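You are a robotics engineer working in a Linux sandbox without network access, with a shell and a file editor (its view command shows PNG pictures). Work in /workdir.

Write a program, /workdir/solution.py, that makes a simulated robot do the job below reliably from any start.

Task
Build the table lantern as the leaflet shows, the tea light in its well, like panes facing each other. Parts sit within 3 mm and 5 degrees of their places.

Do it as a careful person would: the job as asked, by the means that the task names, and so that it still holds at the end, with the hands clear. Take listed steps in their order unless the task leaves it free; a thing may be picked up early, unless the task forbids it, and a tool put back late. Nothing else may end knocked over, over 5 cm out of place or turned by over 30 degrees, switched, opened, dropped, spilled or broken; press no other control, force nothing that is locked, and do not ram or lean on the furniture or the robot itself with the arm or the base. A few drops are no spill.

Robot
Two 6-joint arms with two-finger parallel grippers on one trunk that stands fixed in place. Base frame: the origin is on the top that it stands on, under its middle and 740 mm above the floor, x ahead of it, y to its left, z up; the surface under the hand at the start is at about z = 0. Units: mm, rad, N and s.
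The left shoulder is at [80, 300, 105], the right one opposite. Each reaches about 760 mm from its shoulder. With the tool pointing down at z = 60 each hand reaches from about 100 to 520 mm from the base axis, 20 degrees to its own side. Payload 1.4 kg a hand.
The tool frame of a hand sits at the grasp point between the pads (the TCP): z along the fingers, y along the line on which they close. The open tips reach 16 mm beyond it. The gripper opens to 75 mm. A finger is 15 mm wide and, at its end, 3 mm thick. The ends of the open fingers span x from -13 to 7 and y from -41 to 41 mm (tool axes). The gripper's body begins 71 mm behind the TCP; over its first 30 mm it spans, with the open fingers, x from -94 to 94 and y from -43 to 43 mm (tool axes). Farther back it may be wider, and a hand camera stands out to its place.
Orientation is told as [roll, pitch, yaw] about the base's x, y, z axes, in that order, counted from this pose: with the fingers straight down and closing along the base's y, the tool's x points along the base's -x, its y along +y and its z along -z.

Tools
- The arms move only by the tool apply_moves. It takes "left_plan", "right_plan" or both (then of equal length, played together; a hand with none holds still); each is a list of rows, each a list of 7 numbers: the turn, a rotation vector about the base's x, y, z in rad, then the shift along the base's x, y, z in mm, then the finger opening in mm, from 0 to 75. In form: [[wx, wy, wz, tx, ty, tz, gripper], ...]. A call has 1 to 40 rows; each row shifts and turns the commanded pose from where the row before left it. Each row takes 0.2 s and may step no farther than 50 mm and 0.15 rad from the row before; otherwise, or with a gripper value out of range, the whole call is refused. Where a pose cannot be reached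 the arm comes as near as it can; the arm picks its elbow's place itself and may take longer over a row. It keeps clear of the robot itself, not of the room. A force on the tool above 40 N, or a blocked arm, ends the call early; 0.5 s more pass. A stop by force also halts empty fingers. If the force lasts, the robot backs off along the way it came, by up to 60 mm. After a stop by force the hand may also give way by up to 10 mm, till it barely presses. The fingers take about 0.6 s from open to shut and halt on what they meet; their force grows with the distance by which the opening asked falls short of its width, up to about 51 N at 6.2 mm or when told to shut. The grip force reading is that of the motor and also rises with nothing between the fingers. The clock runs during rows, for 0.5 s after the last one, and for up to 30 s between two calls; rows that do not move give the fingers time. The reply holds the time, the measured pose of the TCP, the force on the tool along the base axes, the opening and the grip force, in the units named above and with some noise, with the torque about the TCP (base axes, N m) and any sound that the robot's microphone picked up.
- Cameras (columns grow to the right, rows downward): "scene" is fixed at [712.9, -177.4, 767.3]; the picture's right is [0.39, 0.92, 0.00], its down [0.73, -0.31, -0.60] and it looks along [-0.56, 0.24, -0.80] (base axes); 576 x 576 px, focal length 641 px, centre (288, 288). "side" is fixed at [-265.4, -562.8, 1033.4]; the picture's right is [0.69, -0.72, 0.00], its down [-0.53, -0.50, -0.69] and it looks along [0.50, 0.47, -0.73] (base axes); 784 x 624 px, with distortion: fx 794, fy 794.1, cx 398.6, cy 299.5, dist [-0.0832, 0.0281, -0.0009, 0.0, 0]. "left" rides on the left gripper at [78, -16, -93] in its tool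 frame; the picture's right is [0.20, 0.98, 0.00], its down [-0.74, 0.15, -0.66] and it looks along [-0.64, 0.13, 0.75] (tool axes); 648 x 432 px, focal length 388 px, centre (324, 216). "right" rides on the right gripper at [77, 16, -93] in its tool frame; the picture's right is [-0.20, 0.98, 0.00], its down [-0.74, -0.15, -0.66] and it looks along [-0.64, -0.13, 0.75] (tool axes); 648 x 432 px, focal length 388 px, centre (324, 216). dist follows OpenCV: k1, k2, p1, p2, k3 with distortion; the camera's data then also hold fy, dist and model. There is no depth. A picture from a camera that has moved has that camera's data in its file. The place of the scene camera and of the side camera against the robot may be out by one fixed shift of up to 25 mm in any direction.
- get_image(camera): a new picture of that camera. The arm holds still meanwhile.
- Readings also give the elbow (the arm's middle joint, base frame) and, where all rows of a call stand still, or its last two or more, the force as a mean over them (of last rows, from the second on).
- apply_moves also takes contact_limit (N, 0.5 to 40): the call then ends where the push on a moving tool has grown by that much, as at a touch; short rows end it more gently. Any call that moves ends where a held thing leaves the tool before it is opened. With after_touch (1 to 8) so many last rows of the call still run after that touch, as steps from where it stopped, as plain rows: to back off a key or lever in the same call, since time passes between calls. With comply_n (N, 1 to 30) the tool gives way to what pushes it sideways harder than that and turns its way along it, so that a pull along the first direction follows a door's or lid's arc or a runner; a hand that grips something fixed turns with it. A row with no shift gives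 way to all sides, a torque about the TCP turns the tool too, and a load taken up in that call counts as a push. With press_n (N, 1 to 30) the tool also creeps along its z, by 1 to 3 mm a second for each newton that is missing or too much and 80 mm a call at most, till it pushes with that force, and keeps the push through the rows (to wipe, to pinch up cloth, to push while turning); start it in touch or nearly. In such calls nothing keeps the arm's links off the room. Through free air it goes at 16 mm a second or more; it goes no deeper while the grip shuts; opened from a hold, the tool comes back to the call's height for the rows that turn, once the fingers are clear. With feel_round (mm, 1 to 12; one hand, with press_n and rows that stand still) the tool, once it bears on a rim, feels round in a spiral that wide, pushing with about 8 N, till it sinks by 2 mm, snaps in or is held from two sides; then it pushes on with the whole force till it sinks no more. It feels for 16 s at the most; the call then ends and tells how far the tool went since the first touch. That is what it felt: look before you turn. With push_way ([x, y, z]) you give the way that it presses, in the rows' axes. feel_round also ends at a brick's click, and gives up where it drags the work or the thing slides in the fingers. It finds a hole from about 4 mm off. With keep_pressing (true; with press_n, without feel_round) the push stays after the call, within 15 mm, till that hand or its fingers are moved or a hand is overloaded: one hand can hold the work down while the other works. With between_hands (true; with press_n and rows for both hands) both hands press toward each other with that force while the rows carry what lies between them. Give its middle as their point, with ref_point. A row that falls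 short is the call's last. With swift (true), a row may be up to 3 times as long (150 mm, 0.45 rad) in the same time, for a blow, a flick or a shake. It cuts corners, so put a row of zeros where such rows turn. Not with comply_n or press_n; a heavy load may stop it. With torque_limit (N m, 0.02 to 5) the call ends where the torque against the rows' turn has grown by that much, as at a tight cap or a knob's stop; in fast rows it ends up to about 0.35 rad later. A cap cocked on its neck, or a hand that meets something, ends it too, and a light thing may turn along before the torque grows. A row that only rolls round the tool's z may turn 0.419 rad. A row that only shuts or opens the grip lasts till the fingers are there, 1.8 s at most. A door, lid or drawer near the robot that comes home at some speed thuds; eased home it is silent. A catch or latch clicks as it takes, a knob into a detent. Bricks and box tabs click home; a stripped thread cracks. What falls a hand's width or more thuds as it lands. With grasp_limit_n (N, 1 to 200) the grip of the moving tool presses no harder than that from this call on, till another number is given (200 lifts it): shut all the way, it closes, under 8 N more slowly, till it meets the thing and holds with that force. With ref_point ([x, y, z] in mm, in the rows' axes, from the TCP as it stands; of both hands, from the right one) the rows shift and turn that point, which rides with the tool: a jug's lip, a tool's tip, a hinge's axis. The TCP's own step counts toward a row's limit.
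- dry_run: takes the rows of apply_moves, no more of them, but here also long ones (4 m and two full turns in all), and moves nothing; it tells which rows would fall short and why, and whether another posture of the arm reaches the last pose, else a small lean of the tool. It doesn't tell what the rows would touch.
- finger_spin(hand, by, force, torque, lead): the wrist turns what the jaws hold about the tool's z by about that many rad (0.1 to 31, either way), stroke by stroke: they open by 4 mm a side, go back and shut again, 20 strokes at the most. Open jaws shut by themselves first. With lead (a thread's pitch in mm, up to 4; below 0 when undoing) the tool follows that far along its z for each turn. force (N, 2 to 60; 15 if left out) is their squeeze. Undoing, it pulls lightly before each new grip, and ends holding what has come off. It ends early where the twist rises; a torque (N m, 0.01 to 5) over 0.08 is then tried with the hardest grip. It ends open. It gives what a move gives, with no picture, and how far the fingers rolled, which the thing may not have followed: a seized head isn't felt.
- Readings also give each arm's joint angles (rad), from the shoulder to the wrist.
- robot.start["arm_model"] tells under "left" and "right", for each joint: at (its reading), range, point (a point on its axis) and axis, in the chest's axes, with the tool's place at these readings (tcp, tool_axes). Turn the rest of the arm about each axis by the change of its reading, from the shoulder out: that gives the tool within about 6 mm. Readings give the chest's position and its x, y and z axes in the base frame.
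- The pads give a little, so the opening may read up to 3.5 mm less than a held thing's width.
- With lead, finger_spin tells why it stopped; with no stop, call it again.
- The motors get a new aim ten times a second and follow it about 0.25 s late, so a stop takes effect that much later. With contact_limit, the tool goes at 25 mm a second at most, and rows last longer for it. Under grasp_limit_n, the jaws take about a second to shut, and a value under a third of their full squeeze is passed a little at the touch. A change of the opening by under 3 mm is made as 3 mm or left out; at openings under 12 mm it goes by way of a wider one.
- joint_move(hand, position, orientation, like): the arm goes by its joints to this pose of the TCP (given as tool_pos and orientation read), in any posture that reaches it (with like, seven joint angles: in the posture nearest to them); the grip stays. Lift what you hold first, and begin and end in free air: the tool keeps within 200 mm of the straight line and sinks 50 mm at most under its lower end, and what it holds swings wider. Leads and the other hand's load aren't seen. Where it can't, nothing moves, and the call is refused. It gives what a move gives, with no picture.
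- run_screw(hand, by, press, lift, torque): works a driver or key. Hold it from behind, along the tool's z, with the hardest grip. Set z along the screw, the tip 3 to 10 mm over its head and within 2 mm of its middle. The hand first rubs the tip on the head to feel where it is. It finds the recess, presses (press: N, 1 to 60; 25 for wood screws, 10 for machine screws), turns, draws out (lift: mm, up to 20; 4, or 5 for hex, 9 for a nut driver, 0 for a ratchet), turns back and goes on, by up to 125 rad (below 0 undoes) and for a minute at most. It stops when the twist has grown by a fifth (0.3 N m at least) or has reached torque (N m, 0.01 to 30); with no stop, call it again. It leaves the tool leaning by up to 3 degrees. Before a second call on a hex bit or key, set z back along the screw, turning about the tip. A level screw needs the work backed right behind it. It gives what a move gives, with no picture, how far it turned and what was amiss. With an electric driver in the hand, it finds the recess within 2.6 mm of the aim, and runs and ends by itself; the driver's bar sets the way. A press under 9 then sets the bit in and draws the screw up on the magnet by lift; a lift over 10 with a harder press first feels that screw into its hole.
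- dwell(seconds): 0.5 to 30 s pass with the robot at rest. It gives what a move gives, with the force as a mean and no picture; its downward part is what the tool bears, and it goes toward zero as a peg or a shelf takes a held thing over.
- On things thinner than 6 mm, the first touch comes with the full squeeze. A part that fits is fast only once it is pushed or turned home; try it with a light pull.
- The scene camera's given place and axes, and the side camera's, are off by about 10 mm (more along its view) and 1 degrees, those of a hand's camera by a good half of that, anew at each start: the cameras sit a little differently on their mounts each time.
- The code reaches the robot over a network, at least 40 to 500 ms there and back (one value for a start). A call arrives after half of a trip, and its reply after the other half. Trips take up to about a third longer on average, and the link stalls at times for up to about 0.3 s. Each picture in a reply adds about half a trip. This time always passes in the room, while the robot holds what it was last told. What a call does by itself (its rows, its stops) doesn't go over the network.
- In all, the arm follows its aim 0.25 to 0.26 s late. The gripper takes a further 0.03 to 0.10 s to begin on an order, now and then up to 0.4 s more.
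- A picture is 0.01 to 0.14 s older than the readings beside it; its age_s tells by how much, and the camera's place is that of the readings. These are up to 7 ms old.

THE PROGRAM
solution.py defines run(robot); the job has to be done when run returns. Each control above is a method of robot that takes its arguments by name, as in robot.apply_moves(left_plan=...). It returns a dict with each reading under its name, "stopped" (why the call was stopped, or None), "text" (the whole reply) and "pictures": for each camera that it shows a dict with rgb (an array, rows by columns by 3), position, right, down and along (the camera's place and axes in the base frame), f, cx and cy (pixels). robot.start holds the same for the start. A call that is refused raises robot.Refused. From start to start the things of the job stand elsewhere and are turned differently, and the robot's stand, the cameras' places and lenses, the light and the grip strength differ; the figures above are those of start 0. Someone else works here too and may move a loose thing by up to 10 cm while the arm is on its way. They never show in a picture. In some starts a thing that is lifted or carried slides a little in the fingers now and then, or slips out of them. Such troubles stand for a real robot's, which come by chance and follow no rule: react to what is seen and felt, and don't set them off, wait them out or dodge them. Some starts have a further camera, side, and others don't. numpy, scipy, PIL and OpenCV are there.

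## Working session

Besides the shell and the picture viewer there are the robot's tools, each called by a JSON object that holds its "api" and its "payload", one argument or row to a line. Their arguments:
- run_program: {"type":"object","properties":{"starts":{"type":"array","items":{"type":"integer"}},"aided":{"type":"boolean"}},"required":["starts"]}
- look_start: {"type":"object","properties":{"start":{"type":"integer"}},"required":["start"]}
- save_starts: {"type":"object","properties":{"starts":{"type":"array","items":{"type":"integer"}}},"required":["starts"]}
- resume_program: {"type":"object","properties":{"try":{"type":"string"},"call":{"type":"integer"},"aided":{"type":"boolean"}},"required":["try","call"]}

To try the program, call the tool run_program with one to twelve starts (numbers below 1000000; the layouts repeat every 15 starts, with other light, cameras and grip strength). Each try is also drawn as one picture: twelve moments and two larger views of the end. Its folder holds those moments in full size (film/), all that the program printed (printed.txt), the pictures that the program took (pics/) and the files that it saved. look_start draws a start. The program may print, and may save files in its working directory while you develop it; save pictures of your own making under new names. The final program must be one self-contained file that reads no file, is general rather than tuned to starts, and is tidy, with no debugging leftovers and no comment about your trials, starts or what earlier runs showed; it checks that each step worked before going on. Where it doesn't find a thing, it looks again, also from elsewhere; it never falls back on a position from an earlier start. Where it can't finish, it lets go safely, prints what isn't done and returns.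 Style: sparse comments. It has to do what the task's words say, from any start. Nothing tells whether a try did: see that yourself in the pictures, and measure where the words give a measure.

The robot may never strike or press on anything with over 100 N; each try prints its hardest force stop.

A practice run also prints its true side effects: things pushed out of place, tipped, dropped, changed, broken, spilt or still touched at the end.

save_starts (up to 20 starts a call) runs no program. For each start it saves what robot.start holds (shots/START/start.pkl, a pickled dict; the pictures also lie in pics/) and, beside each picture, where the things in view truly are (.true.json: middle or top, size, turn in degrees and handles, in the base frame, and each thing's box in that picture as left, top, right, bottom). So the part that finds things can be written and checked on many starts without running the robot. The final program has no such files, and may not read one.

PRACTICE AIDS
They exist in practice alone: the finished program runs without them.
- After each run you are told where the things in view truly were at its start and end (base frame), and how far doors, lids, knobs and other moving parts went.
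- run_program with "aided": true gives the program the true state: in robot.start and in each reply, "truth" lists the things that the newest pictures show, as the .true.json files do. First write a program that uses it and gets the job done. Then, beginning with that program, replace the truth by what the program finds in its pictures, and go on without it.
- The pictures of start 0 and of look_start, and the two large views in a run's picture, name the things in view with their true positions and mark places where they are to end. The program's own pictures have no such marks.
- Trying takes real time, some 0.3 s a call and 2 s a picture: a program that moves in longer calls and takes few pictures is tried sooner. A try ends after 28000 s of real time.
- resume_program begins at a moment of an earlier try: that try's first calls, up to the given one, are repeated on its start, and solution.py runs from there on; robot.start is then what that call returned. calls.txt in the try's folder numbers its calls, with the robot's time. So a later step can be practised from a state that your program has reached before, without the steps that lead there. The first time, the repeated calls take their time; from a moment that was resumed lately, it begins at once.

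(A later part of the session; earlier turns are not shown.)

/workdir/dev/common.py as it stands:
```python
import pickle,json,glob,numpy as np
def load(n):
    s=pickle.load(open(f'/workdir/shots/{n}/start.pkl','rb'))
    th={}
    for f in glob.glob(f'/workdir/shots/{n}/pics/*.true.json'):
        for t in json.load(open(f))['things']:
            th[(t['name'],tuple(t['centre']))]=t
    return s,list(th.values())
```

View /workdir/dev/m0.png

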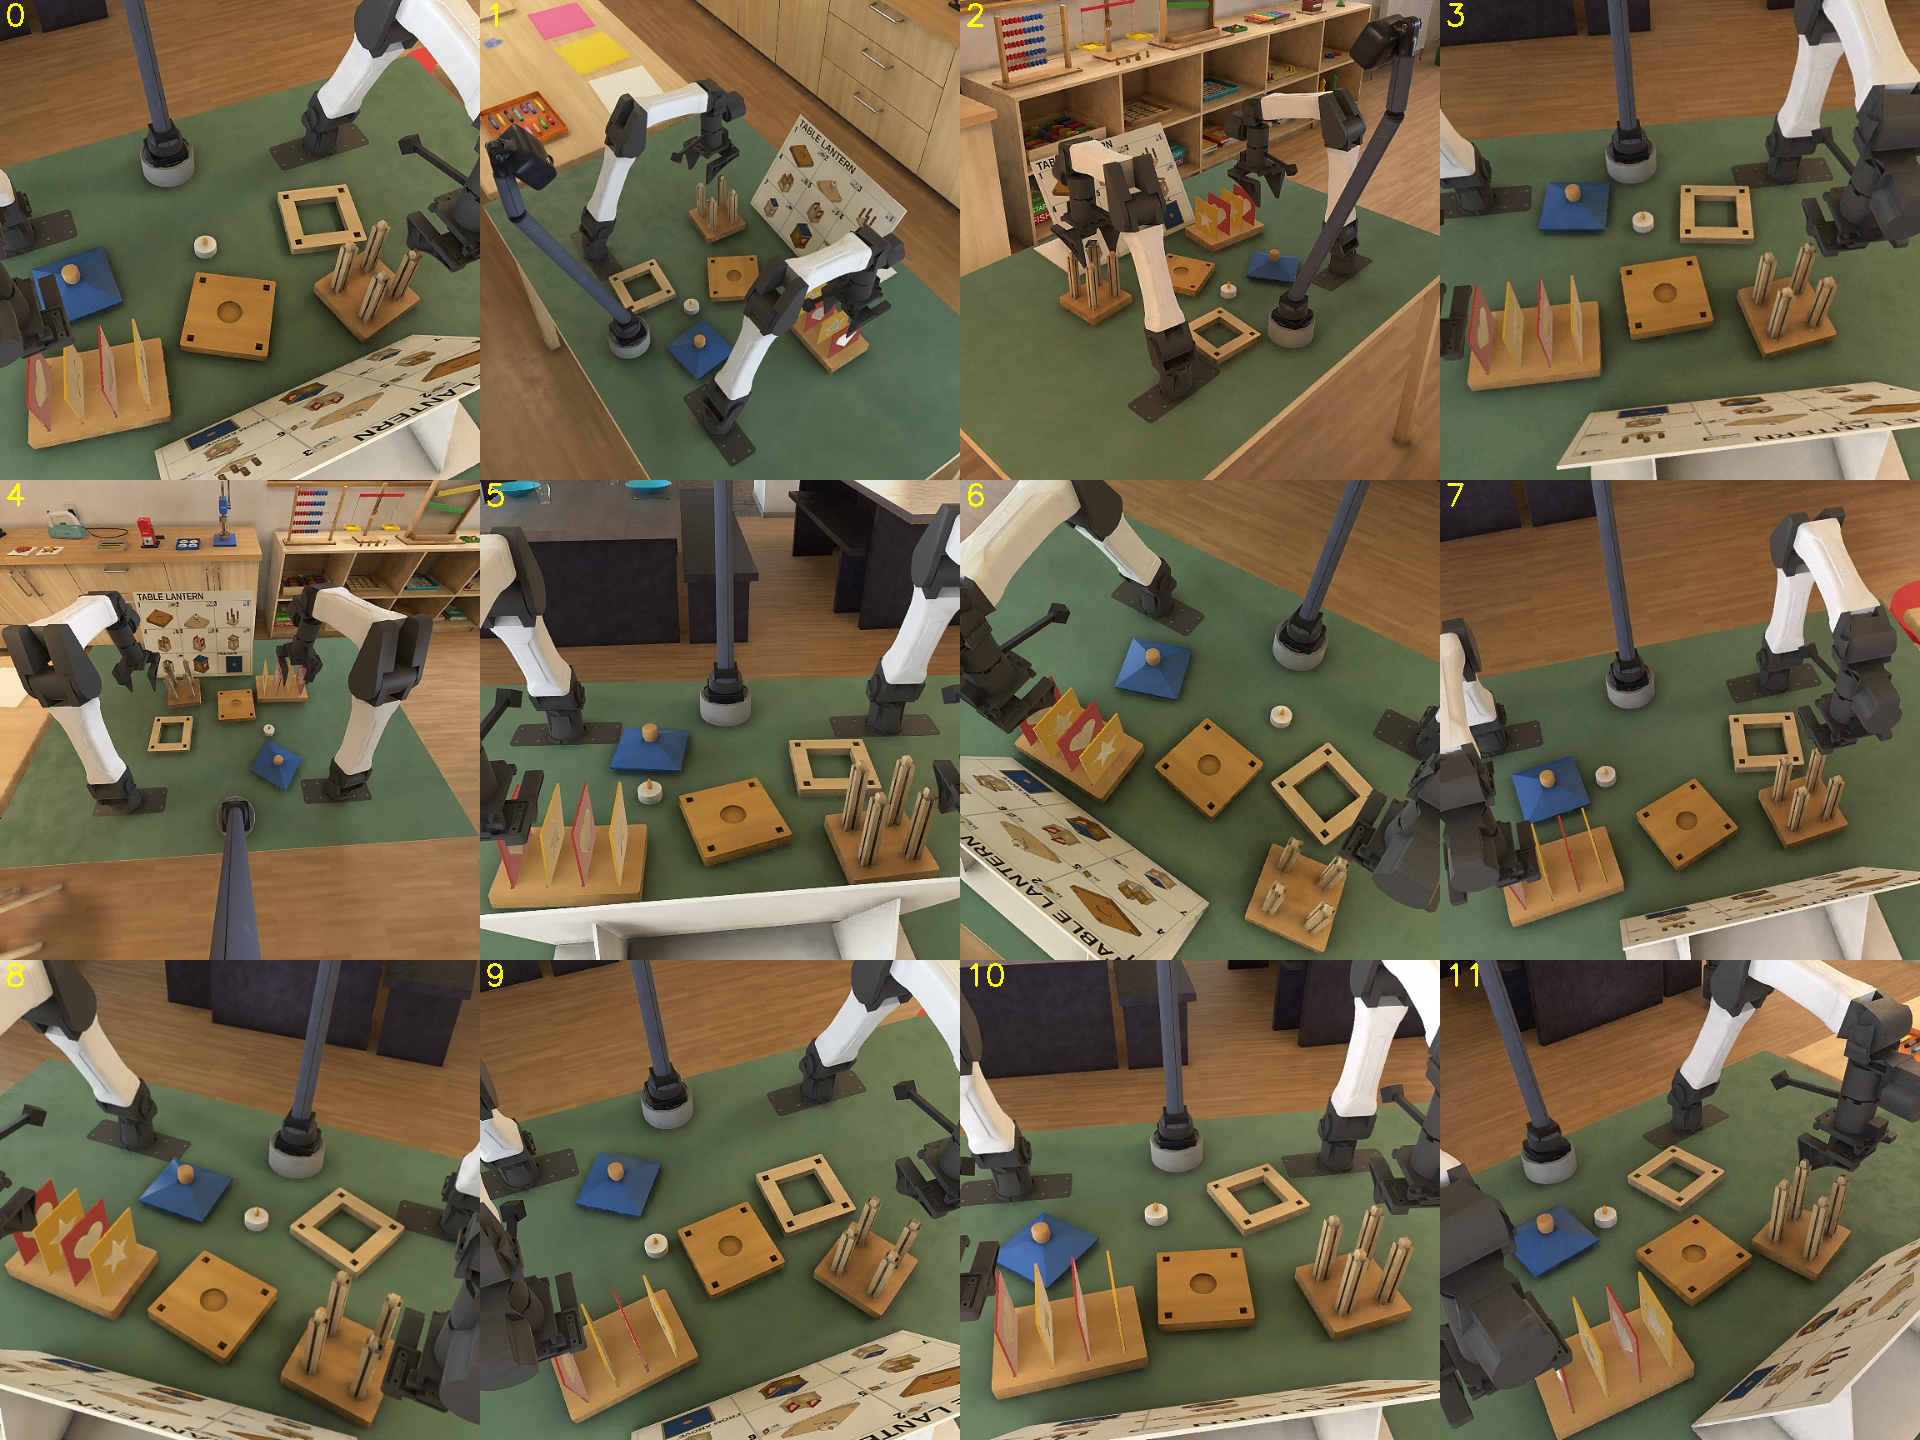

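View /workdir/dev/m1.png

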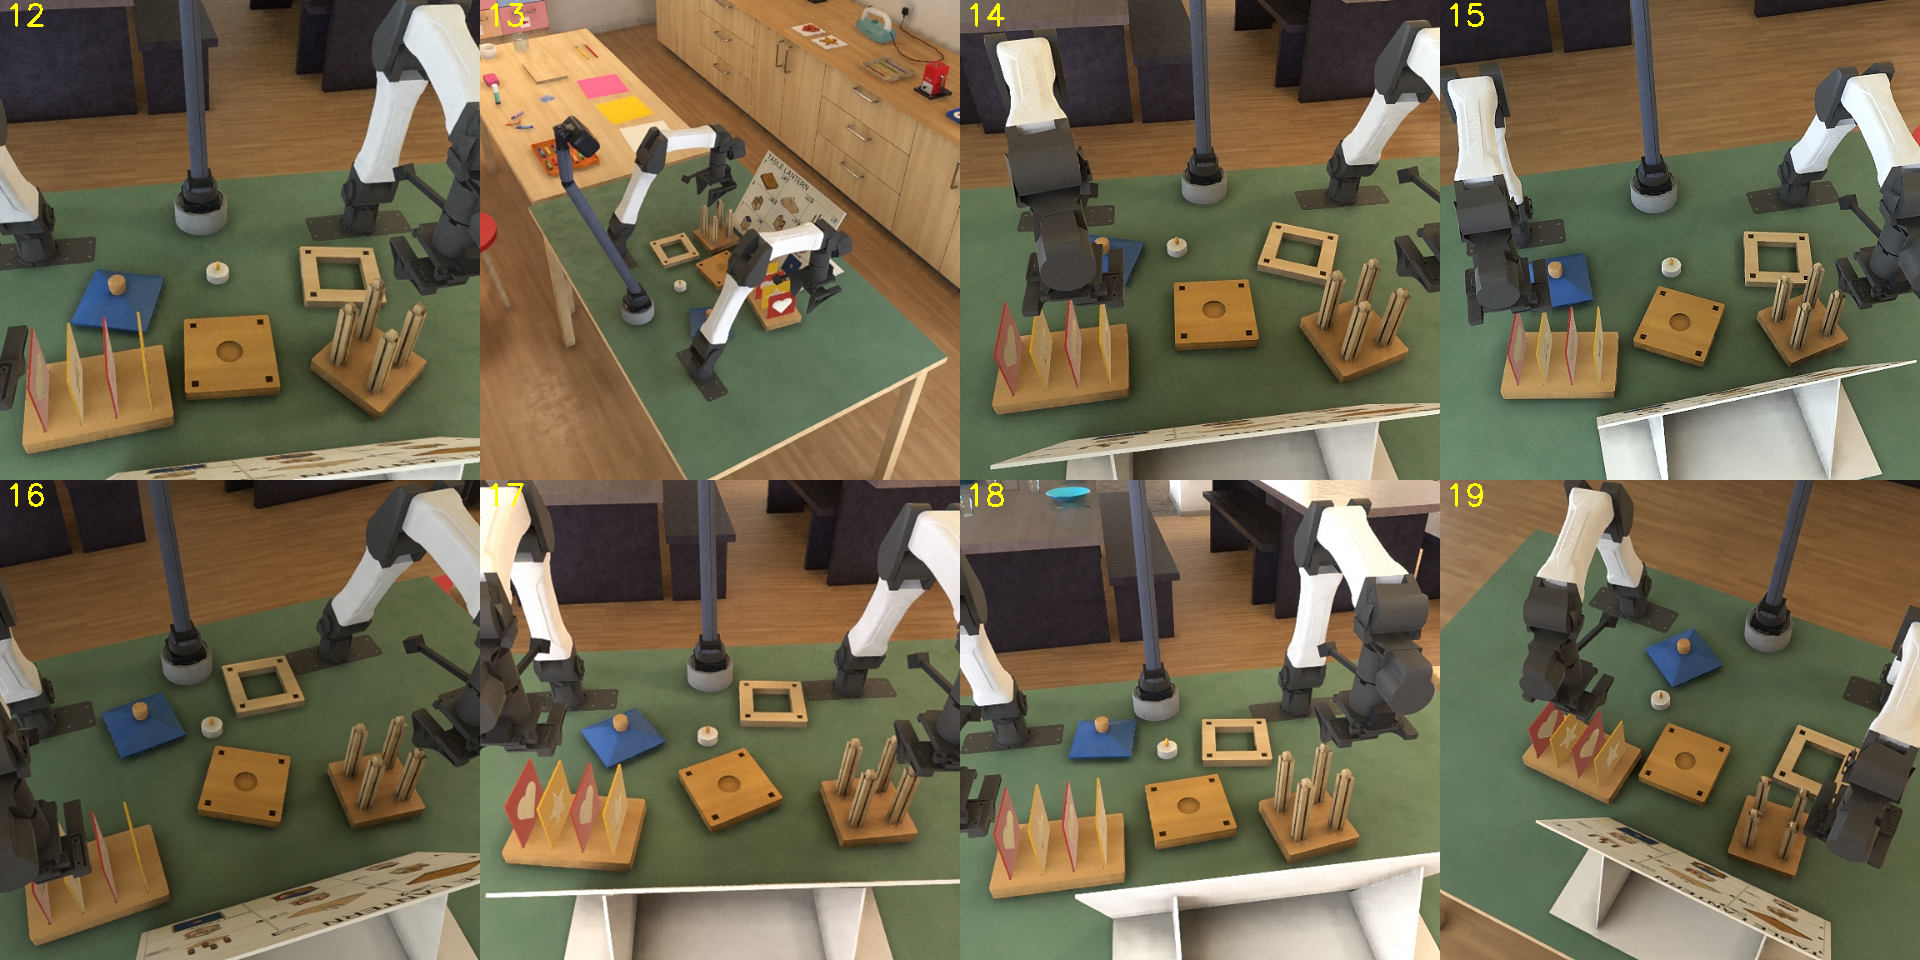

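```bash
cd /workdir/dev && cat > kin.py <<'E'
import numpy as np
from scipy.spatial.transform import Rotation as Rot
DOWN = np.diag([-1.0, 1.0, -1.0])
def rv(v): return Rot.from_rotvec(v).as_matrix()
def logr(R): return Rot.from_matrix(R).as_rotvec()
def pose(R, p):
    T = np.eye(4); T[:3, :3] = R; T[:3, 3] = p; return T
def toolR(az, lean, roll=0):
    return rv([0, 0, np.radians(az)]) @ rv([0, -np.radians(lean), 0]) @ rv([0,0,np.radians(roll)]) @ DOWN
class Kin:
    def __init__(s, m, chest):
        k = [0, 1, 3, 4, 5, 6]
        s.at = np.array(m['at'])[k]; s.rng = np.array(m['range'])[k]
        s.pt = np.array(m['point'])[k] + chest; s.ax = np.array(m['axis'])[k]
        s.ax /= np.linalg.norm(s.ax, axis=1)[:, None]
        s.T0 = pose(Rot.from_matrix(np.array(m['tool_axes']).T).as_matrix(), np.array(m['tcp']) + chest)
    def fk(s, q, jac=False):
        T = np.eye(4); A = []; P = []
        for i in range(6):
            A.append(T[:3, :3] @ s.ax[i]); P.append(T[:3, :3] @ s.pt[i] + T[:3, 3])
            R = rv(s.ax[i] * (q[i] - s.at[i])); T = T @ pose(R, s.pt[i] - R @ s.pt[i])
        T = T @ s.T0
        if not jac: return T
        A = np.array(A); P = np.array(P)
        return T, np.vstack([A.T, np.cross(A, T[:3, 3] - P).T]), P
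    def ik(s, G, q=None):
        q = s.at.copy() if q is None else np.array(q, float)
        W = np.array([200, 200, 200, 1, 1, 1.])
        for _ in range(60):
            T, J, _ = s.fk(q, True)
            e = np.r_[logr(G[:3, :3] @ T[:3, :3].T), G[:3, 3] - T[:3, 3]] * W
            if np.linalg.norm(e) < .01: break
            J = J * W[:, None]
            d = np.linalg.solve(J.T @ J + 10 * np.eye(6), J.T @ e)
            q = q + d * min(1, .3 / np.abs(d).max())
        m = np.minimum(q - s.rng[:, 0], s.rng[:, 1] - q)
        return q, (m.min() if np.linalg.norm(e) < 1 else -9)
E
python3 -c "
from common import *
from kin import *
np.set_printoptions(precision=2,suppress=True,linewidth=200)
s,_=load(0)
K=Kin(s['arm_model']['right'],np.array(s['chest position']))
print('min lean radial, margin .08; rows z, cols r')
rs=range(150,560,50);print(list(rs))
for z in (10,60,100,140,180,220,260,300):
    o=[]
    for r in rs:
        ok=[l for l in range(-30,100,5) if K.ik(pose(toolR(0,l),[60+r,-300,z]))[1]>.08]
        o.append((ok[0],ok[-1]) if ok else None)
    print(z,o)
print('pane at 340,0,250 rel az')
for da in range(-90,91,15):
    ok=[l for l in range(0,100,5) if K.ik(pose(toolR(47+da,l),[360,30,250]))[1]>.08]
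    print(da,(ok[0],ok[-1]) if ok else None)
"
python3 -c "
from common import *
import cv2
s,_=load(0);a=s['pictures']['side']['rgb'][60:340,240:640]
s,_=load(9);b=s['pictures']['side']['rgb']
cv2.imwrite('v.png',cv2.resize(a,None,fx=3.5,fy=3.5,interpolation=cv2.INTER_CUBIC)[...,::-1])
"
```

```text
min lean radial, margin .08; rows z, cols r
[150, 200, 250, 300, 350, 400, 450, 500, 550]
10 [(-30, 45), (-30, 45), (-30, 50), (-25, 60), (-15, 75), (-10, 75), (0, 80), (10, 85), (20, 90)]
60 [(-30, 50), (-30, 60), (-20, 60), (-15, 65), (-10, 80), (0, 85), (5, 85), (15, 90), (25, 95)]
100 [(-20, 55), (-15, 65), (-10, 70), (-10, 75), (-5, 85), (5, 90), (10, 90), (20, 95), (30, 95)]
140 [(0, 60), (-5, 70), (0, 80), (0, 85), (5, 90), (10, 95), (15, 95), (25, 95), (35, 95)]
180 [(15, 65), (10, 75), (10, 90), (10, 90), (10, 95), (15, 95), (20, 95), (30, 95), (40, 95)]
220 [(25, 75), (20, 85), (20, 95), (20, 95), (20, 95), (25, 95), (30, 95), (35, 95), (45, 95)]
260 [(35, 80), (30, 90), (25, 95), (25, 95), (25, 95), (30, 95), (35, 95), (40, 95), (50, 95)]
300 [(45, 90), (40, 95), (35, 95), (35, 95), (35, 95), (40, 95), (40, 95), (50, 95), (55, 95)]
pane at 340,0,250 rel az
-90 None
-75 None
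-60 (60, 95)
-45 (45, 95)
-30 (35, 95)
-15 (35, 95)
0 (35, 95)
15 (35, 95)
30 (35, 95)
45 (40, 95)
60 (55, 95)
75 None
90 None
```

View /workdir/dev/v.png

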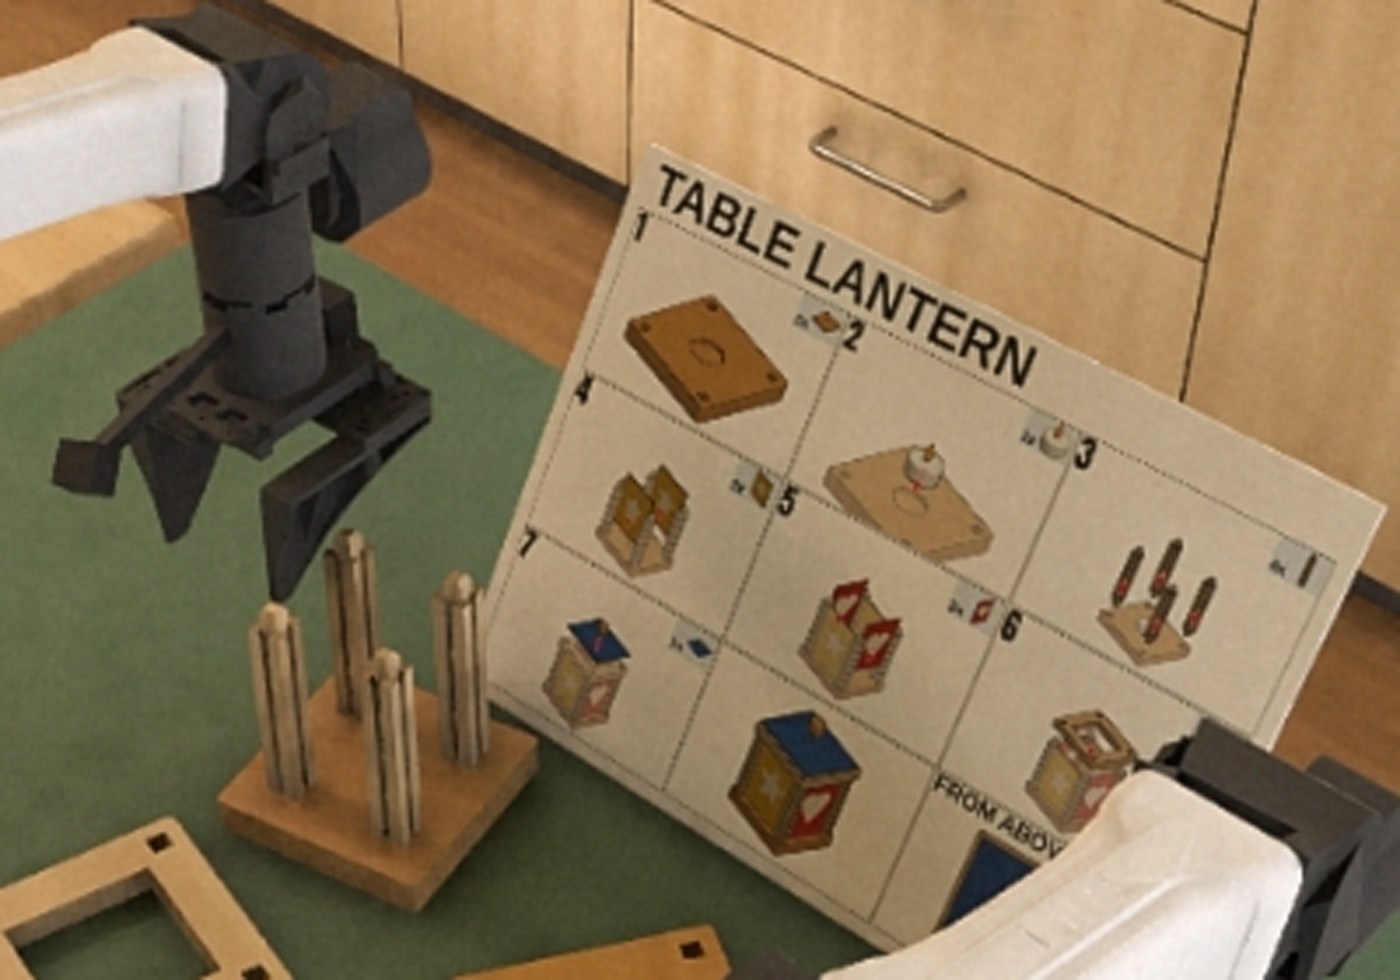

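```bash
cd /workdir/dev && cat > probe_lib.py <<'E'
import pickle, time, os
def read_pose(r, side):
    return pose(Rot.from_euler('xyz', r[side + '_orientation']).as_matrix() @ DOWN, r[side + '_tool_pos'])
class Rig:
    def __init__(s, robot):
        s.robot = robot; s.r = robot.start; s.log = [('start', robot.start)]
        s.cmd = {h: read_pose(s.r, h) for h in ('left', 'right')}
        s.gap = {h: s.r[h + '_finger_gap'] for h in ('left', 'right')}
    def rows(s, h, G, step=30, ang=.12):
        C = s.cmd[h]; w = logr(G[:3, :3] @ C[:3, :3].T); d = G[:3, 3] - C[:3, 3]
        n = int(max(1, np.ceil(np.linalg.norm(d) / step), np.ceil(np.linalg.norm(w) / ang)))
        return [[*(w / n), *(d / n), min(75, s.gap[h])]] * n
    def move(s, h, G, tag='', step=30, **kw):
        rows = np.array(s.rows(h, G, step)).tolist()
        t = time.time()
        s.r = s.robot.apply_moves(**{h + '_plan': rows}, **kw)
        s.cmd[h] = G.copy(); T = read_pose(s.r, h)
        print(tag, h, 'err', (T[:3, 3] - G[:3, 3]).round(1), np.degrees(logr(T[:3, :3] @ G[:3, :3].T)).round(1), 'F', s.r[h + '_force'], s.r['stopped'], list(s.r['pictures']), 'clk', s.r['clock'], 'rt %.1f' % (time.time() - t))
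        s.log.append((tag, s.r)); return T
    def pic(s, cam, tag=''):
        t = time.time(); r = s.robot.get_image(camera=cam); s.log.append(('pic ' + tag, r)); print('pic', cam, 'rt %.1f' % (time.time() - t)); return r
    def save(s):
        pickle.dump(s.log, open('log.pkl', 'wb'))
E
cat > p1.py <<'E'
def run(robot):
    g = Rig(robot)
    print(os.getcwd(), [m for m in dir(robot) if not m.startswith('_')])
    print(robot.start.get('truth'))
    try:
        for h, y in (('left', 300), ('right', -300)):
            p = g.cmd[h][:3, 3]
            g.move(h, pose(toolR(0, 15), [p[0], p[1], 185]), 'up')
        print(g.r['text']); print(g.r.keys())
        g.move('left', pose(toolR(0, 15), [280, 300, 185]), 'back')
        g.move('right', pose(toolR(10, 25), [380, -40, 200]), 'leaf')
        r = g.pic('right'); print(r.keys(), r['text'])
        g.move('right', pose(toolR(45, 0), [350, -18, 70]), 'base')
        g.pic('right')
        G = g.cmd['right'].copy()
        for d in [(1,0,0)]*6+[(-1,0,0)]*8+[(0,0,1)]*6:
            G = G.copy(); G[:3, 3] += d; g.move('right', G, str(d))
        g.move('right', pose(toolR(45, 20), [330, 100, 150]), 'posts')
        g.pic('right')
        g.move('right', pose(toolR(45, 20), [250, -80, 150]), 'back')
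    finally:
        g.save()
E
cat kin.py probe_lib.py p1.py > ../solution.py
```

```text
(no output)
```

{"api": "run_program", "payload": {
  "starts": [0],
  "aided": true
}}

```text
start 0: the program ran to its end; ended at 28 s after 30 calls; force stops 0; side effects: none; picture: runs/003_start0/film.png
truly, at the start (base frame, mm): lantern base middle [350.0, -18.0, 10.0], turned -121.0 degrees; grooved post middle [365.0, 222.0, 77.0], turned -77.0 degrees; grooved post middle [379.0, 159.0, 77.0], turned -77.0 degrees; grooved post middle [441.0, 173.0, 77.0], turned -77.0 degrees; grooved post middle [427.0, 236.0, 77.0], turned -77.0 degrees; star pane middle [404.0, -169.0, 64.0], turned -11.0 degrees; heart pane middle [395.0, -213.0, 64.0], turned -11.0 degrees; star pane middle [386.0, -257.0, 64.0], turned -11.0 degrees; heart pane middle [378.0, -302.0, 64.0], turned -11.0 degrees; battery tea light middle [211.0, -5.0, 19.0], turned -97.0 degrees; top frame middle [232.0, 208.0, 8.0], turned -104.0 degrees; lantern roof middle [202.0, -226.0, 28.0], turned -89.0 degrees; post holder middle [403.0, 198.0, 11.0], turned -77.0 degrees; pane holder middle [391.0, -235.0, 12.0], turned -101.0 degrees; leaflet middle [591.0, 22.0, 133.0], turned -89.0 degrees
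truly, at the end (base frame, mm): lantern base middle [324.0, 33.0, 10.0], turned -123.0 degrees; grooved post middle [365.0, 222.0, 77.0], turned -77.0 degrees; grooved post middle [379.0, 159.0, 77.0], turned -77.0 degrees; grooved post middle [441.0, 173.0, 77.0], turned -77.0 degrees; grooved post middle [427.0, 236.0, 77.0], turned -77.0 degrees; star pane middle [404.0, -169.0, 64.0], turned -11.0 degrees; heart pane middle [395.0, -213.0, 64.0], turned -11.0 degrees; star pane middle [386.0, -257.0, 64.0], turned -11.0 degrees; heart pane middle [378.0, -302.0, 64.0], turned -11.0 degrees; battery tea light middle [211.0, -5.0, 19.0], turned -97.0 degrees; top frame middle [232.0, 208.0, 8.0], turned -104.0 degrees; lantern roof middle [202.0, -226.0, 28.0], turned -89.0 degrees; post holder middle [403.0, 198.0, 11.0], turned -77.0 degrees; pane holder middle [391.0, -235.0, 12.0], turned -101.0 degrees; leaflet middle [591.0, 22.0, 133.0], turned -89.0 degrees
2.5] [ 0.  -0.4  0. ] F [3.6, 0.1, 2.5] None [] clk 3.8 rt 0.6
leaf right err [ 0.3 -2.3  3.1] [ 0.3 -0.  -0.2] F [-5.5, -6.7, -6.3] None [] clk 6.2 rt 1.0
pic right rt 0.7
dict_keys(['stopped', 'text', 'taken', 'truth', 'pictures']) taken
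base right err [-0.4 -2.9  0.9] [ 0.3 -0.3 -0.7] F [-6.4, -7.4, -1.8] None [] clk 8.4 rt 0.8
pic right rt 0.4
(1, 0, 0) right err [-0.3 -2.3  1.3] [ 0.4 -0.4 -0.7] F [-4.4, -3.8, -1.0] None [] clk 9.3 rt 0.3
(1, 0, 0) right err [-0.3 -2.3  1.8] [ 0.4 -0.4 -0.7] F [-6.9, -7.5, -3.8] None [] clk 10.1 rt 0.3
(1, 0, 0) right err [-0.8 -1.8  2.4] [ 0.4 -0.4 -0.6] F [-3.5, -5.0, -1.0] None [] clk 10.9 rt 0.3
(1, 0, 0) right err [-0.3 -1.2  2.2] [ 0.4 -0.4 -0.6] F [-7.5, -7.0, -2.2] None [] clk 11.7 rt 0.3
(1, 0, 0) right err [-1.  -1.3  2.3] [ 0.4 -0.4 -0.5] F [-4.3, -3.9, -2.0] None [] clk 12.5 rt 0.5
(1, 0, 0) right err [-1.1 -0.9  2. ] [ 0.4 -0.4 -0.5] F [-5.5, -4.1, -1.6] None [] clk 13.3 rt 0.3
(-1, 0, 0) right err [ 0.  -0.8  2.1] [ 0.4 -0.4 -0.5] F [-1.9, -2.3, -0.3] None [] clk 14.1 rt 0.3
(-1, 0, 0) right err [ 1.  -0.8  2. ] [ 0.4 -0.4 -0.5] F [-3.5, -2.6, -0.4] None [] clk 14.9 rt 0.3
(-1, 0, 0) right err [1.2 0.  2. ] [ 0.5 -0.5 -0.3] F [4.1, 4.0, 2.6] None [] clk 15.7 rt 0.3
(-1, 0, 0) right err [ 1.9 -0.5  1.5] [ 0.4 -0.4 -0.3] F [3.7, 3.7, 1.4] None [] clk 16.5 rt 0.3
(-1, 0, 0) right err [ 1.9 -1.2  0.4] [ 0.1 -0.1 -0.3] F [2.3, 2.4, 0.9] None [] clk 17.3 rt 0.4
(-1, 0, 0) right err [ 1.4 -1.2 -1.1] [-0.2  0.  -0.2] F [3.5, 3.2, 2.0] None [] clk 18.1 rt 0.5
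(-1, 0, 0) right err [ 1.5 -1.9 -1.9] [-0.3  0.3 -0.2] F [5.1, 4.7, 1.8] None [] clk 18.9 rt 0.3
(-1, 0, 0) right err [ 2.4 -1.9 -2. ] [-0.3  0.3 -0.2] F [3.5, 4.1, 0.9] None [] clk 19.8 rt 0.3
(0, 0, 1) right err [ 2.4 -1.9 -2.8] [-0.3  0.3 -0.2] F [6.9, 6.3, 1.8] None [] clk 20.5 rt 0.3
(0, 0, 1) right err [ 2.  -2.2 -4.1] [-0.3  0.3 -0.2] F [-0.2, -1.8, -1.2] None [] clk 21.3 rt 0.3
(0, 0, 1) right err [ 2.1 -2.3 -4.9] [-0.3  0.3 -0.2] F [1.0, 0.3, -0.4] None [] clk 22.1 rt 0.3
(0, 0, 1) right err [ 1.5 -2.9 -5.8] [-0.5  0.5 -0.2] F [0.7, -0.8, -1.3] None [] clk 22.9 rt 0.3
(0, 0, 1) right err [ 1.2 -3.3 -6.6] [-0.6  0.6 -0.2] F [2.4, 0.7, -1.4] None [] clk 23.7 rt 0.4
(0, 0, 1) right err [ 0.8 -3.2 -7.2] [-0.6  0.6 -0.2] F [3.5, 2.8, -1.9] None [] clk 24.5 rt 0.3
posts right err [-1.3 -0.9  1.5] [0.4 0.1 0.1] F [2.7, 3.6, 1.6] None [] clk 26.1 rt 0.7
pic right rt 0.5
back right err [1.  5.3 0.7] [-0.1 -0.2 -0.3] F [2.5, 3.3, 3.0] None [] clk 28.2 rt 0.8
```

```bash
cd /workdir/runs/003_start0 && ls -R . | head -40; cut -c1-400 printed.txt | head -32; head -5 calls.txt; cd /workdir/dev; cat > mont.py <<'E'
import sys,cv2,numpy as np,os
def mont(fs,out='/workdir/dev/v.png',cols=2,sc=1.0):
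    ims=[cv2.imread(f) if isinstance(f,str) else f for f in fs]
    h,w=ims[0].shape[:2]; h=int(h*sc); w=int(w*sc)
    ims=[cv2.resize(i,(w,h),interpolation=cv2.INTER_CUBIC if sc>1 else cv2.INTER_AREA) for i in ims]
    for i,f in zip(ims,fs):
        if isinstance(f,str): cv2.putText(i,os.path.basename(f)[:-4],(4,14),0,.5,(0,255,255),1)
    while len(ims)%cols: ims.append(ims[0]*0)
    cv2.imwrite(out,np.vstack([np.hstack(ims[i:i+cols]) for i in range(0,len(ims),cols)]))
if __name__=='__main__':
    mont(sys.argv[3:],cols=int(sys.argv[1]),sc=float(sys.argv[2]))
E
python3 mont.py 2 1.4 ../runs/003_start0/pics/0{0[1-9],[1-9]?}*right.png
```

```text
.:
calls.txt
film
film.png
log.pkl
pics
printed.txt
solution.py

./film:
00_0s.png
01_6s.png
02_6s.png
03_12s.png
04_12s.png
05_17s.png
06_17s.png
07_23s.png
08_23s.png
09_28s.png
10_28s.png
11_28s.png

./pics:
000_left.json
000_left.png
000_right.json
000_right.png
000_scene.json
000_scene.png
000_side.json
000_side.png
006_right.json
006_right.png
008_right.json
008_right.png
033_right.json
033_right.png
/workdir/runs/003_start0 ['Refused', 'start']
[{'name': 'lantern base', 'centre': [350.0, -18.0, 10.0], 'size': [132.0, 132.0, 20.0], 'yaw': -121.0, 'tilt': 0, 'foot_top_z': [0.0, 20.0]}, {'name': 'grooved post', 'centre': [365.0, 222.0, 77.0], 'size': [18.0, 18.0, 132.0], 'yaw': -77.0, 'tilt': 0, 'foot_top_z': [11.0, 143.0]}, {'name': 'grooved post', 'centre': [379.0, 159.0, 77.0], 'size': [18.0, 18.0, 132.0], 'yaw': -77.0, 'tilt': 0, 'foot_
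up left err [-1.2  0.1 -2.9] [-0.2  0.8 -0.2] F [5.6, -0.4, 3.7] None [] clk 1.2 rt 0.5
up right err [-1.   0.1 -3.3] [-0.   1.   0.1] F [3.9, -0.8, 1.5] None [] clk 2.4 rt 0.5
clock: 2.4
left_tool_pos: [395.1, 295.8, 182.3]
left_orientation: [-0.002, -0.248, -0.002]
left_force: [3.5, 0.5, 1.8]
left_wrist_torque: [-0.02, 0.01, 0.01]
left_finger_gap: 75.0
left_grasp_force: 0.1
left_joint angles: [0.01, 0.208, 0.0, 1.351, 1.335, 1.571, 0.01]
left_elbow: [135.0, 298.9, 363.0]
right_tool_pos: [304.6, -296.6, 181.7]
right_orientation: [0.0, -0.244, 0.002]
right_force: [3.9, -0.8, 1.5]
right_wrist_torque: [0.01, 0.06, 0.0]
right_finger_gap: 75.0
right_grasp_force: 0.1
right_joint angles: [0.014, -0.138, 0.0, 1.712, 1.321, 1.574, 0.01]
right_elbow: [44.0, -299.9, 366.8]
right joints allow a turn about the tool's z of: [2.094, -2.269]
chest position: [0.0, 0.1, 104.8]
chest axes: [[1.0, 0.0, 0.0], [0.0, 1.0, 0.0], [0.0, 0.0, 1.0]]
dict_keys(['stopped', 'text', 'clock', 'left_tool_pos', 'left_orientation', 'left_force', 'left_wrist_torque', 'left_finger_gap', 'left_grasp_force', 'left_joint angles', 'left_elbow', 'right_tool_pos', 'right_orientation', 'right_force', 'right_wrist_torque', 'right_finger_gap', 'right_grasp_force', 'right_joint angles', 'right_elbow', "right joints allow a turn about the tool's z of", 'chest pos
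back left err [ 3.8 -0.1  2.5] [ 0.  -0.4  0. ] F [3.6, 0.1, 2.5] None [] clk 3.8 rt 0.6
leaf right err [ 0.3 -2.3  3.1] [ 0.3 -0.  -0.2] F [-5.5, -6.7, -6.3] None [] clk 6.2 rt 1.0
pic right rt 0.7
dict_keys(['stopped', 'text', 'taken', 'truth', 'pictures']) taken
base right err [-0.4 -2.9  0.9] [ 0.3 -0.3 -0.7] F [-6.4, -7.4, -1.8] None [] clk 8.4 rt 0.8
pic right rt 0.4
(1, 0, 0) right err [-0.3 -2.3  1.3] [ 0.4 -0.4 -0.7] F [-4.4, -3.8, -1.0] None [] clk 9.3 rt 0.3
1 1.2 s apply_moves
2 2.4 s apply_moves
3 3.8 s apply_moves
4 6.2 s apply_moves
5 6.3 s get_image
```

View /workdir/dev/v.png

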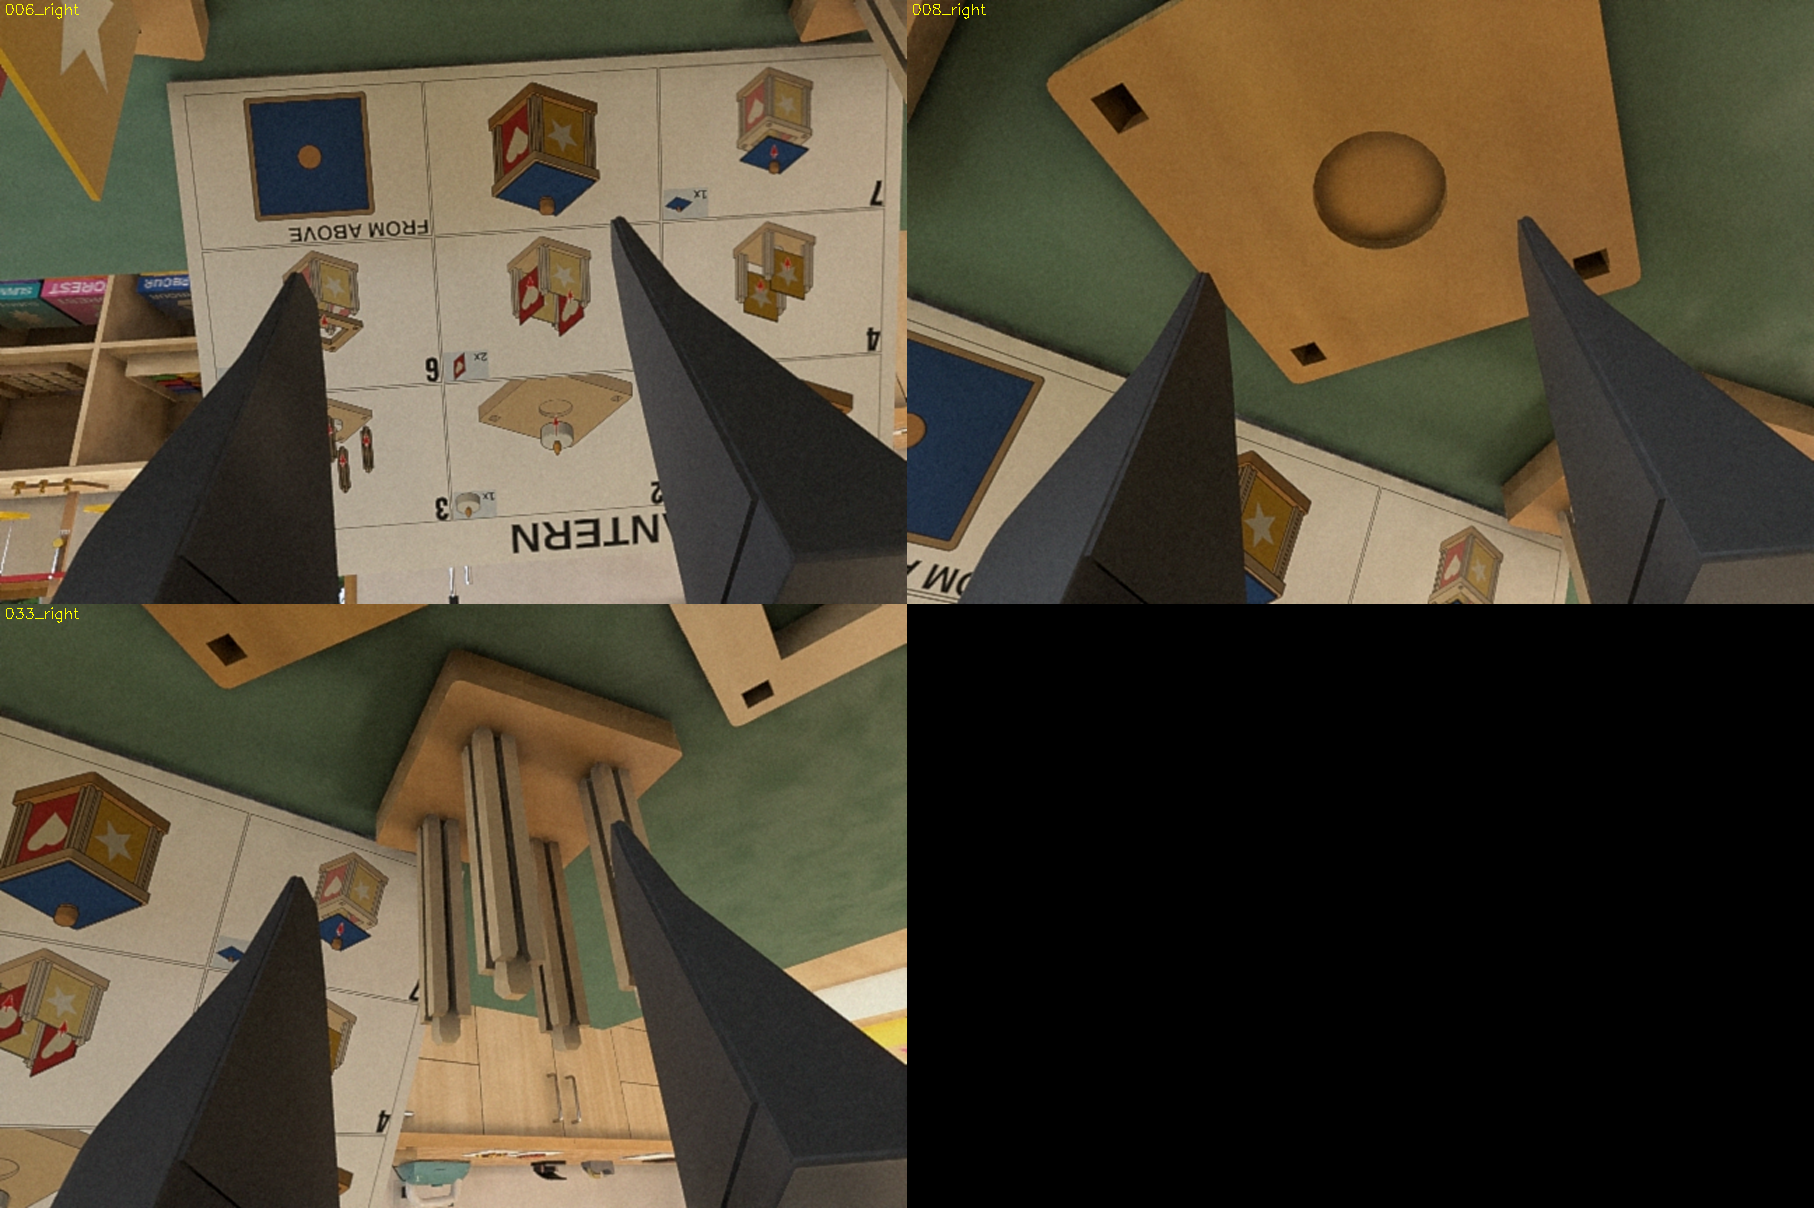

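```bash
cd /workdir/dev && cat > p2.py <<'E'
def run(robot):
    g = Rig(robot)
    K = {h: Kin(robot.start['arm_model'][h], np.array(robot.start['chest position'])) for h in ('left', 'right')}
    def q_read(h):
        return K[h].ik(read_pose(g.r, h), np.array(g.r[h + '_joint angles'])[[0,1,3,4,5,6]])[0]
    try:
        for h, y in (('left', 300), ('right', -300)):
            p = g.cmd[h][:3, 3]
            g.move(h, pose(toolR(0, 15), [p[0], p[1], 185]), 'up')
        g.move('left', pose(toolR(-90, 20), [200, 130, 185]), 'back')
        g.move('right', pose(toolR(0, 0), [230, -170, 120]), 'a')
        g.pic('left'); g.pic('scene'); g.pic('side')
        g.gap['right'] = 20
        g.move('right', g.cmd['right'], 'a'); g.move('right', g.cmd['right'], 'a')
        g.pic('left'); g.pic('right'); g.pic('scene')
        g.move('right', pose(toolR(90, 0), [230, -170, 120]), 'a')
        g.pic('left'); g.pic('scene')
        g.gap['right'] = 0
        g.move('right', g.cmd['right'], 'a'); g.move('right', g.cmd['right'], 'a')
        g.pic('right')
        g.gap['right'] = 75
        g.move('right', g.cmd['right'], 'a'); g.move('right', g.cmd['right'], 'a')
        g.pic('left'); g.pic('scene')
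        g.move('left', pose(toolR(0, 15), [250, 300, 185]), 'back')
        g.move('right', pose(toolR(45, 30), [300, -40, 150]), 'a')
        h = 'right'
        q0 = K[h].ik(g.cmd[h])[0]
        print('fkcheck', (q_read(h) - np.array(g.r[h + '_joint angles'])[[0,1,3,4,5,6]]).round(4))
        out = []
        seq = [-30, 0, 0, 0, 1, 2, 3, 5, 7, 10, 10, 5, 0, -3, -6, -9, -12, -15, -18, -21, -24, -27,-30, -30, 0, 0]
        for d in seq:
            g.move(h, K[h].fk(q0 + d * 1e-3), 'j')
            out.append((d, ((q_read(h) - q0) * 1e3).round(1), g.r[h + '_force']))
        for t in (2, 5, 10):
            g.r = robot.dwell(seconds=t); out.append((0, ((q_read(h) - q0) * 1e3).round(1), g.r[h + '_force']))
        for o in out: print(*o)
    finally:
        g.save()
E
cat kin.py probe_lib.py p2.py > ../solution.py
```

```text
(no output)
```

{"api": "run_program", "payload": {
  "starts": [3],
  "aided": true
}}

```text
start 3: the program ran to its end; ended at 66 s after 53 calls; force stops 0; side effects: none; picture: runs/004_start3/film.png
truly, at the start (base frame, mm): lantern base middle [329.0, 26.0, 10.0], turned -87.0 degrees; grooved post middle [356.0, 239.0, 77.0], turned -82.0 degrees; grooved post middle [365.0, 175.0, 77.0], turned -82.0 degrees; grooved post middle [428.0, 184.0, 77.0], turned -82.0 degrees; grooved post middle [419.0, 248.0, 77.0], turned -82.0 degrees; star pane middle [391.0, -113.0, 64.0], turned -1.0 degrees; heart pane middle [390.0, -158.0, 64.0], turned -1.0 degrees; star pane middle [389.0, -203.0, 64.0], turned -1.0 degrees; heart pane middle [388.0, -248.0, 64.0], turned -1.0 degrees; battery tea light middle [161.0, 7.0, 19.0], turned -81.0 degrees; top frame middle [158.0, 144.0, 8.0], turned -99.0 degrees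; lantern roof middle [103.0, -115.0, 28.0], turned -98.0 degrees; pane holder middle [390.0, -180.0, 12.0], turned -91.0 degrees; post holder middle [392.0, 212.0, 11.0], turned -82.0 degrees; leaflet middle [610.0, 102.0, 133.0], turned -92.0 degrees
truly, at the end (base frame, mm): lantern base middle [329.0, 26.0, 10.0], turned -87.0 degrees; grooved post middle [356.0, 239.0, 77.0], turned -82.0 degrees; grooved post middle [365.0, 175.0, 77.0], turned -82.0 degrees; grooved post middle [428.0, 184.0, 77.0], turned -82.0 degrees; grooved post middle [419.0, 248.0, 77.0], turned -82.0 degrees; star pane middle [391.0, -113.0, 64.0], turned -1.0 degrees; heart pane middle [390.0, -158.0, 64.0], turned -1.0 degrees; star pane middle [389.0, -203.0, 64.0], turned -1.0 degrees; heart pane middle [388.0, -248.0, 64.0], turned -1.0 degrees; battery tea light middle [161.0, 7.0, 19.0], turned -81.0 degrees; top frame middle [158.0, 144.0, 8.0], turned -99.0 degrees; lantern roof middle [103.0, -115.0, 28.0], turned -98.0 degrees; pane holder middle [390.0, -180.0, 12.0], turned -91.0 degrees; post holder middle [392.0, 212.0, 11.0], turned -82.0 degrees; leaflet middle [610.0, 102.0, 133.0], turned -92.0 degrees
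 [2.9, 1.8, 0.5] None [] clk 39.0 rt 0.3
j right err [-2.6 -1.3 -5.1] [-0.9  0.7 -0.1] F [-0.7, 1.2, -1.1] None [] clk 39.9 rt 0.3
j right err [-2.6 -0.9 -5.5] [-0.9  0.7 -0.2] F [-0.7, 0.8, -1.2] None [] clk 40.7 rt 0.3
j right err [-1.5 -0.7 -4.7] [-0.7  0.7  0.1] F [2.7, 1.9, 0.1] None [] clk 41.5 rt 0.5
j right err [-0.3 -0.6 -2.8] [-0.4  0.5 -0.2] F [1.9, 3.7, 2.1] None [] clk 42.5 rt 0.4
j right err [-0.4 -0.5 -3.3] [-0.6  0.3  0.1] F [0.7, 1.1, -1.1] None [] clk 43.4 rt 0.3
j right err [-0.6 -1.  -4.9] [-0.9  0.6 -0.1] F [-1.7, -0.1, -2.9] None [] clk 44.2 rt 0.3
j right err [-1.4 -0.7 -4.4] [-0.7  0.6  0. ] F [2.3, 3.0, 1.4] None [] clk 45.0 rt 0.3
j right err [-1.1 -1.  -4. ] [-0.6  0.6  0.1] F [1.6, 0.6, 0.8] None [] clk 45.9 rt 0.3
j right err [1.7 1.6 4.3] [ 1.  -0.6  0.5] F [1.8, 1.0, 2.4] None [] clk 46.7 rt 0.5
j right err [1.8 1.5 3.6] [ 0.9 -0.5  0.5] F [-1.0, -0.8, 1.4] None [] clk 47.5 rt 0.3
-30 [-35.1 -18.7 -26.8 -19.4 -34.9 -33.8] [-0.1, 2.0, -1.1]
0 [ -5.1 -14.3 -10.8  -4.7  -8.4  -9.8] [0.2, 0.1, 2.5]
0 [ -5.1 -14.3 -10.8  -4.7  -8.4  -9.8] [0.9, -1.1, 1.7]
0 [ -5.1 -14.3 -10.8  -4.7  -8.4  -9.8] [-0.4, -0.3, 1.8]
1 [-3.3 -7.8 -6.2  3.3 -7.6 -3.6] [0.3, -1.3, 0.7]
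2 [-3.3 -7.8 -6.2  3.3 -7.6 -3.6] [0.6, -1.7, 0.9]
3 [-2.9 -7.5 -4.   2.9 -5.9 -2.3] [-0.3, -0.1, 1.0]
5 [-4.6 -5.5  1.8  4.1 -6.6 -2.7] [-2.9, -2.0, -0.8]
7 [ 3.7 -5.4  3.   6.1  2.9 -1.6] [1.3, -0.6, 1.7]
10 [ 3.6 -0.6  7.9  8.4  2.3  2.1] [-3.0, -2.1, -1.9]
10 [ 3.8 -0.9  8.6  8.   2.4  2.3] [0.3, -1.4, 0.4]
5 [2.4 1.  8.5 8.3 2.7 2.8] [-0.8, -1.0, -1.9]
0 [-0.4 -0.   7.2  1.5  0.1  1. ] [-3.0, -2.0, -2.2]
-3 [-0.9 -0.6  5.  -0.8 -1.4 -2.1] [-1.0, -0.2, -1.1]
-6 [-3.8  0.3 -0.9  0.2 -1.7 -3. ] [-1.5, -1.2, -2.0]
-9 [-3.5 -1.  -2.7 -1.9 -6.4 -6.3] [2.9, 1.8, 0.5]
-12 [-7.3 -5.8 -4.9 -4.9 -6.9 -8. ] [-0.7, 1.2, -1.1]
-15 [-8.8 -7.8 -7.4 -9.5 -7.9 -8.6] [-0.7, 0.8, -1.2]
-18 [-16.4  -9.3 -14.7 -11.9 -18.2 -17.8] [2.7, 1.9, 0.1]
-21 [-22.  -13.8 -21.4 -15.7 -21.2 -18.5] [1.9, 3.7, 2.1]
-24 [-22.5 -16.8 -22.7 -20.4 -20.7 -25.7] [0.7, 1.1, -1.1]
-27 [-26.  -16.  -25.8 -20.  -23.  -26.2] [-1.7, -0.1, -2.9]
-30 [-27.8 -23.2 -25.7 -25.  -27.9 -29.4] [2.3, 3.0, 1.4]
-30 [-30.2 -24.9 -24.9 -26.2 -31.3 -31.4] [1.6, 0.6, 0.8]
0 [ -3.7  -8.6  -1.6 -10.5  -9.   -8.4] [1.8, 1.0, 2.4]
0 [-4.2 -6.2 -2.3 -9.3 -9.3 -8.8] [-1.0, -0.8, 1.4]
0 [-4.2 -6.2 -2.3 -9.3 -9.3 -8.8] [0.7, -0.1, 0.7]
0 [-4.2 -6.2 -2.3 -9.3 -9.3 -8.8] [0.7, -2.5, 0.1]
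0 [-4.2 -6.2 -2.3 -9.3 -9.3 -8.8] [0.2, -1.7, 1.7]
```

```bash
cd /workdir/dev; grep fkcheck ../runs/004_start3/printed.txt; ls ../runs/004_start3/pics/*.png | xargs -n1 basename | tr '\n' ' '; python3 -c "
from mont import *
import glob
fs=sorted(f for f in glob.glob('../runs/004_start3/pics/*.png') if '000_' not in f and 'side' not in f)
ims=[]
for f in fs:
    i=cv2.imread(f)
    if 'left' in f: i=i[::-1,::-1].copy()
    if 'scene' in f: i=cv2.resize(i[60:300,0:360],(648,432),interpolation=cv2.INTER_CUBIC)
    ims.append((255*(i/255)**.6).astype('uint8'))
mont(ims,cols=3)
"
```

```text
fkcheck [ 0.0011 -0.0007  0.0017 -0.0003  0.0026 -0.0002]
000_left.png 000_right.png 000_scene.png 000_side.png 006_left.png 007_scene.png 008_side.png 011_left.png 012_right.png 013_scene.png 015_left.png 016_scene.png 019_right.png 022_left.png 023_scene.png 
```

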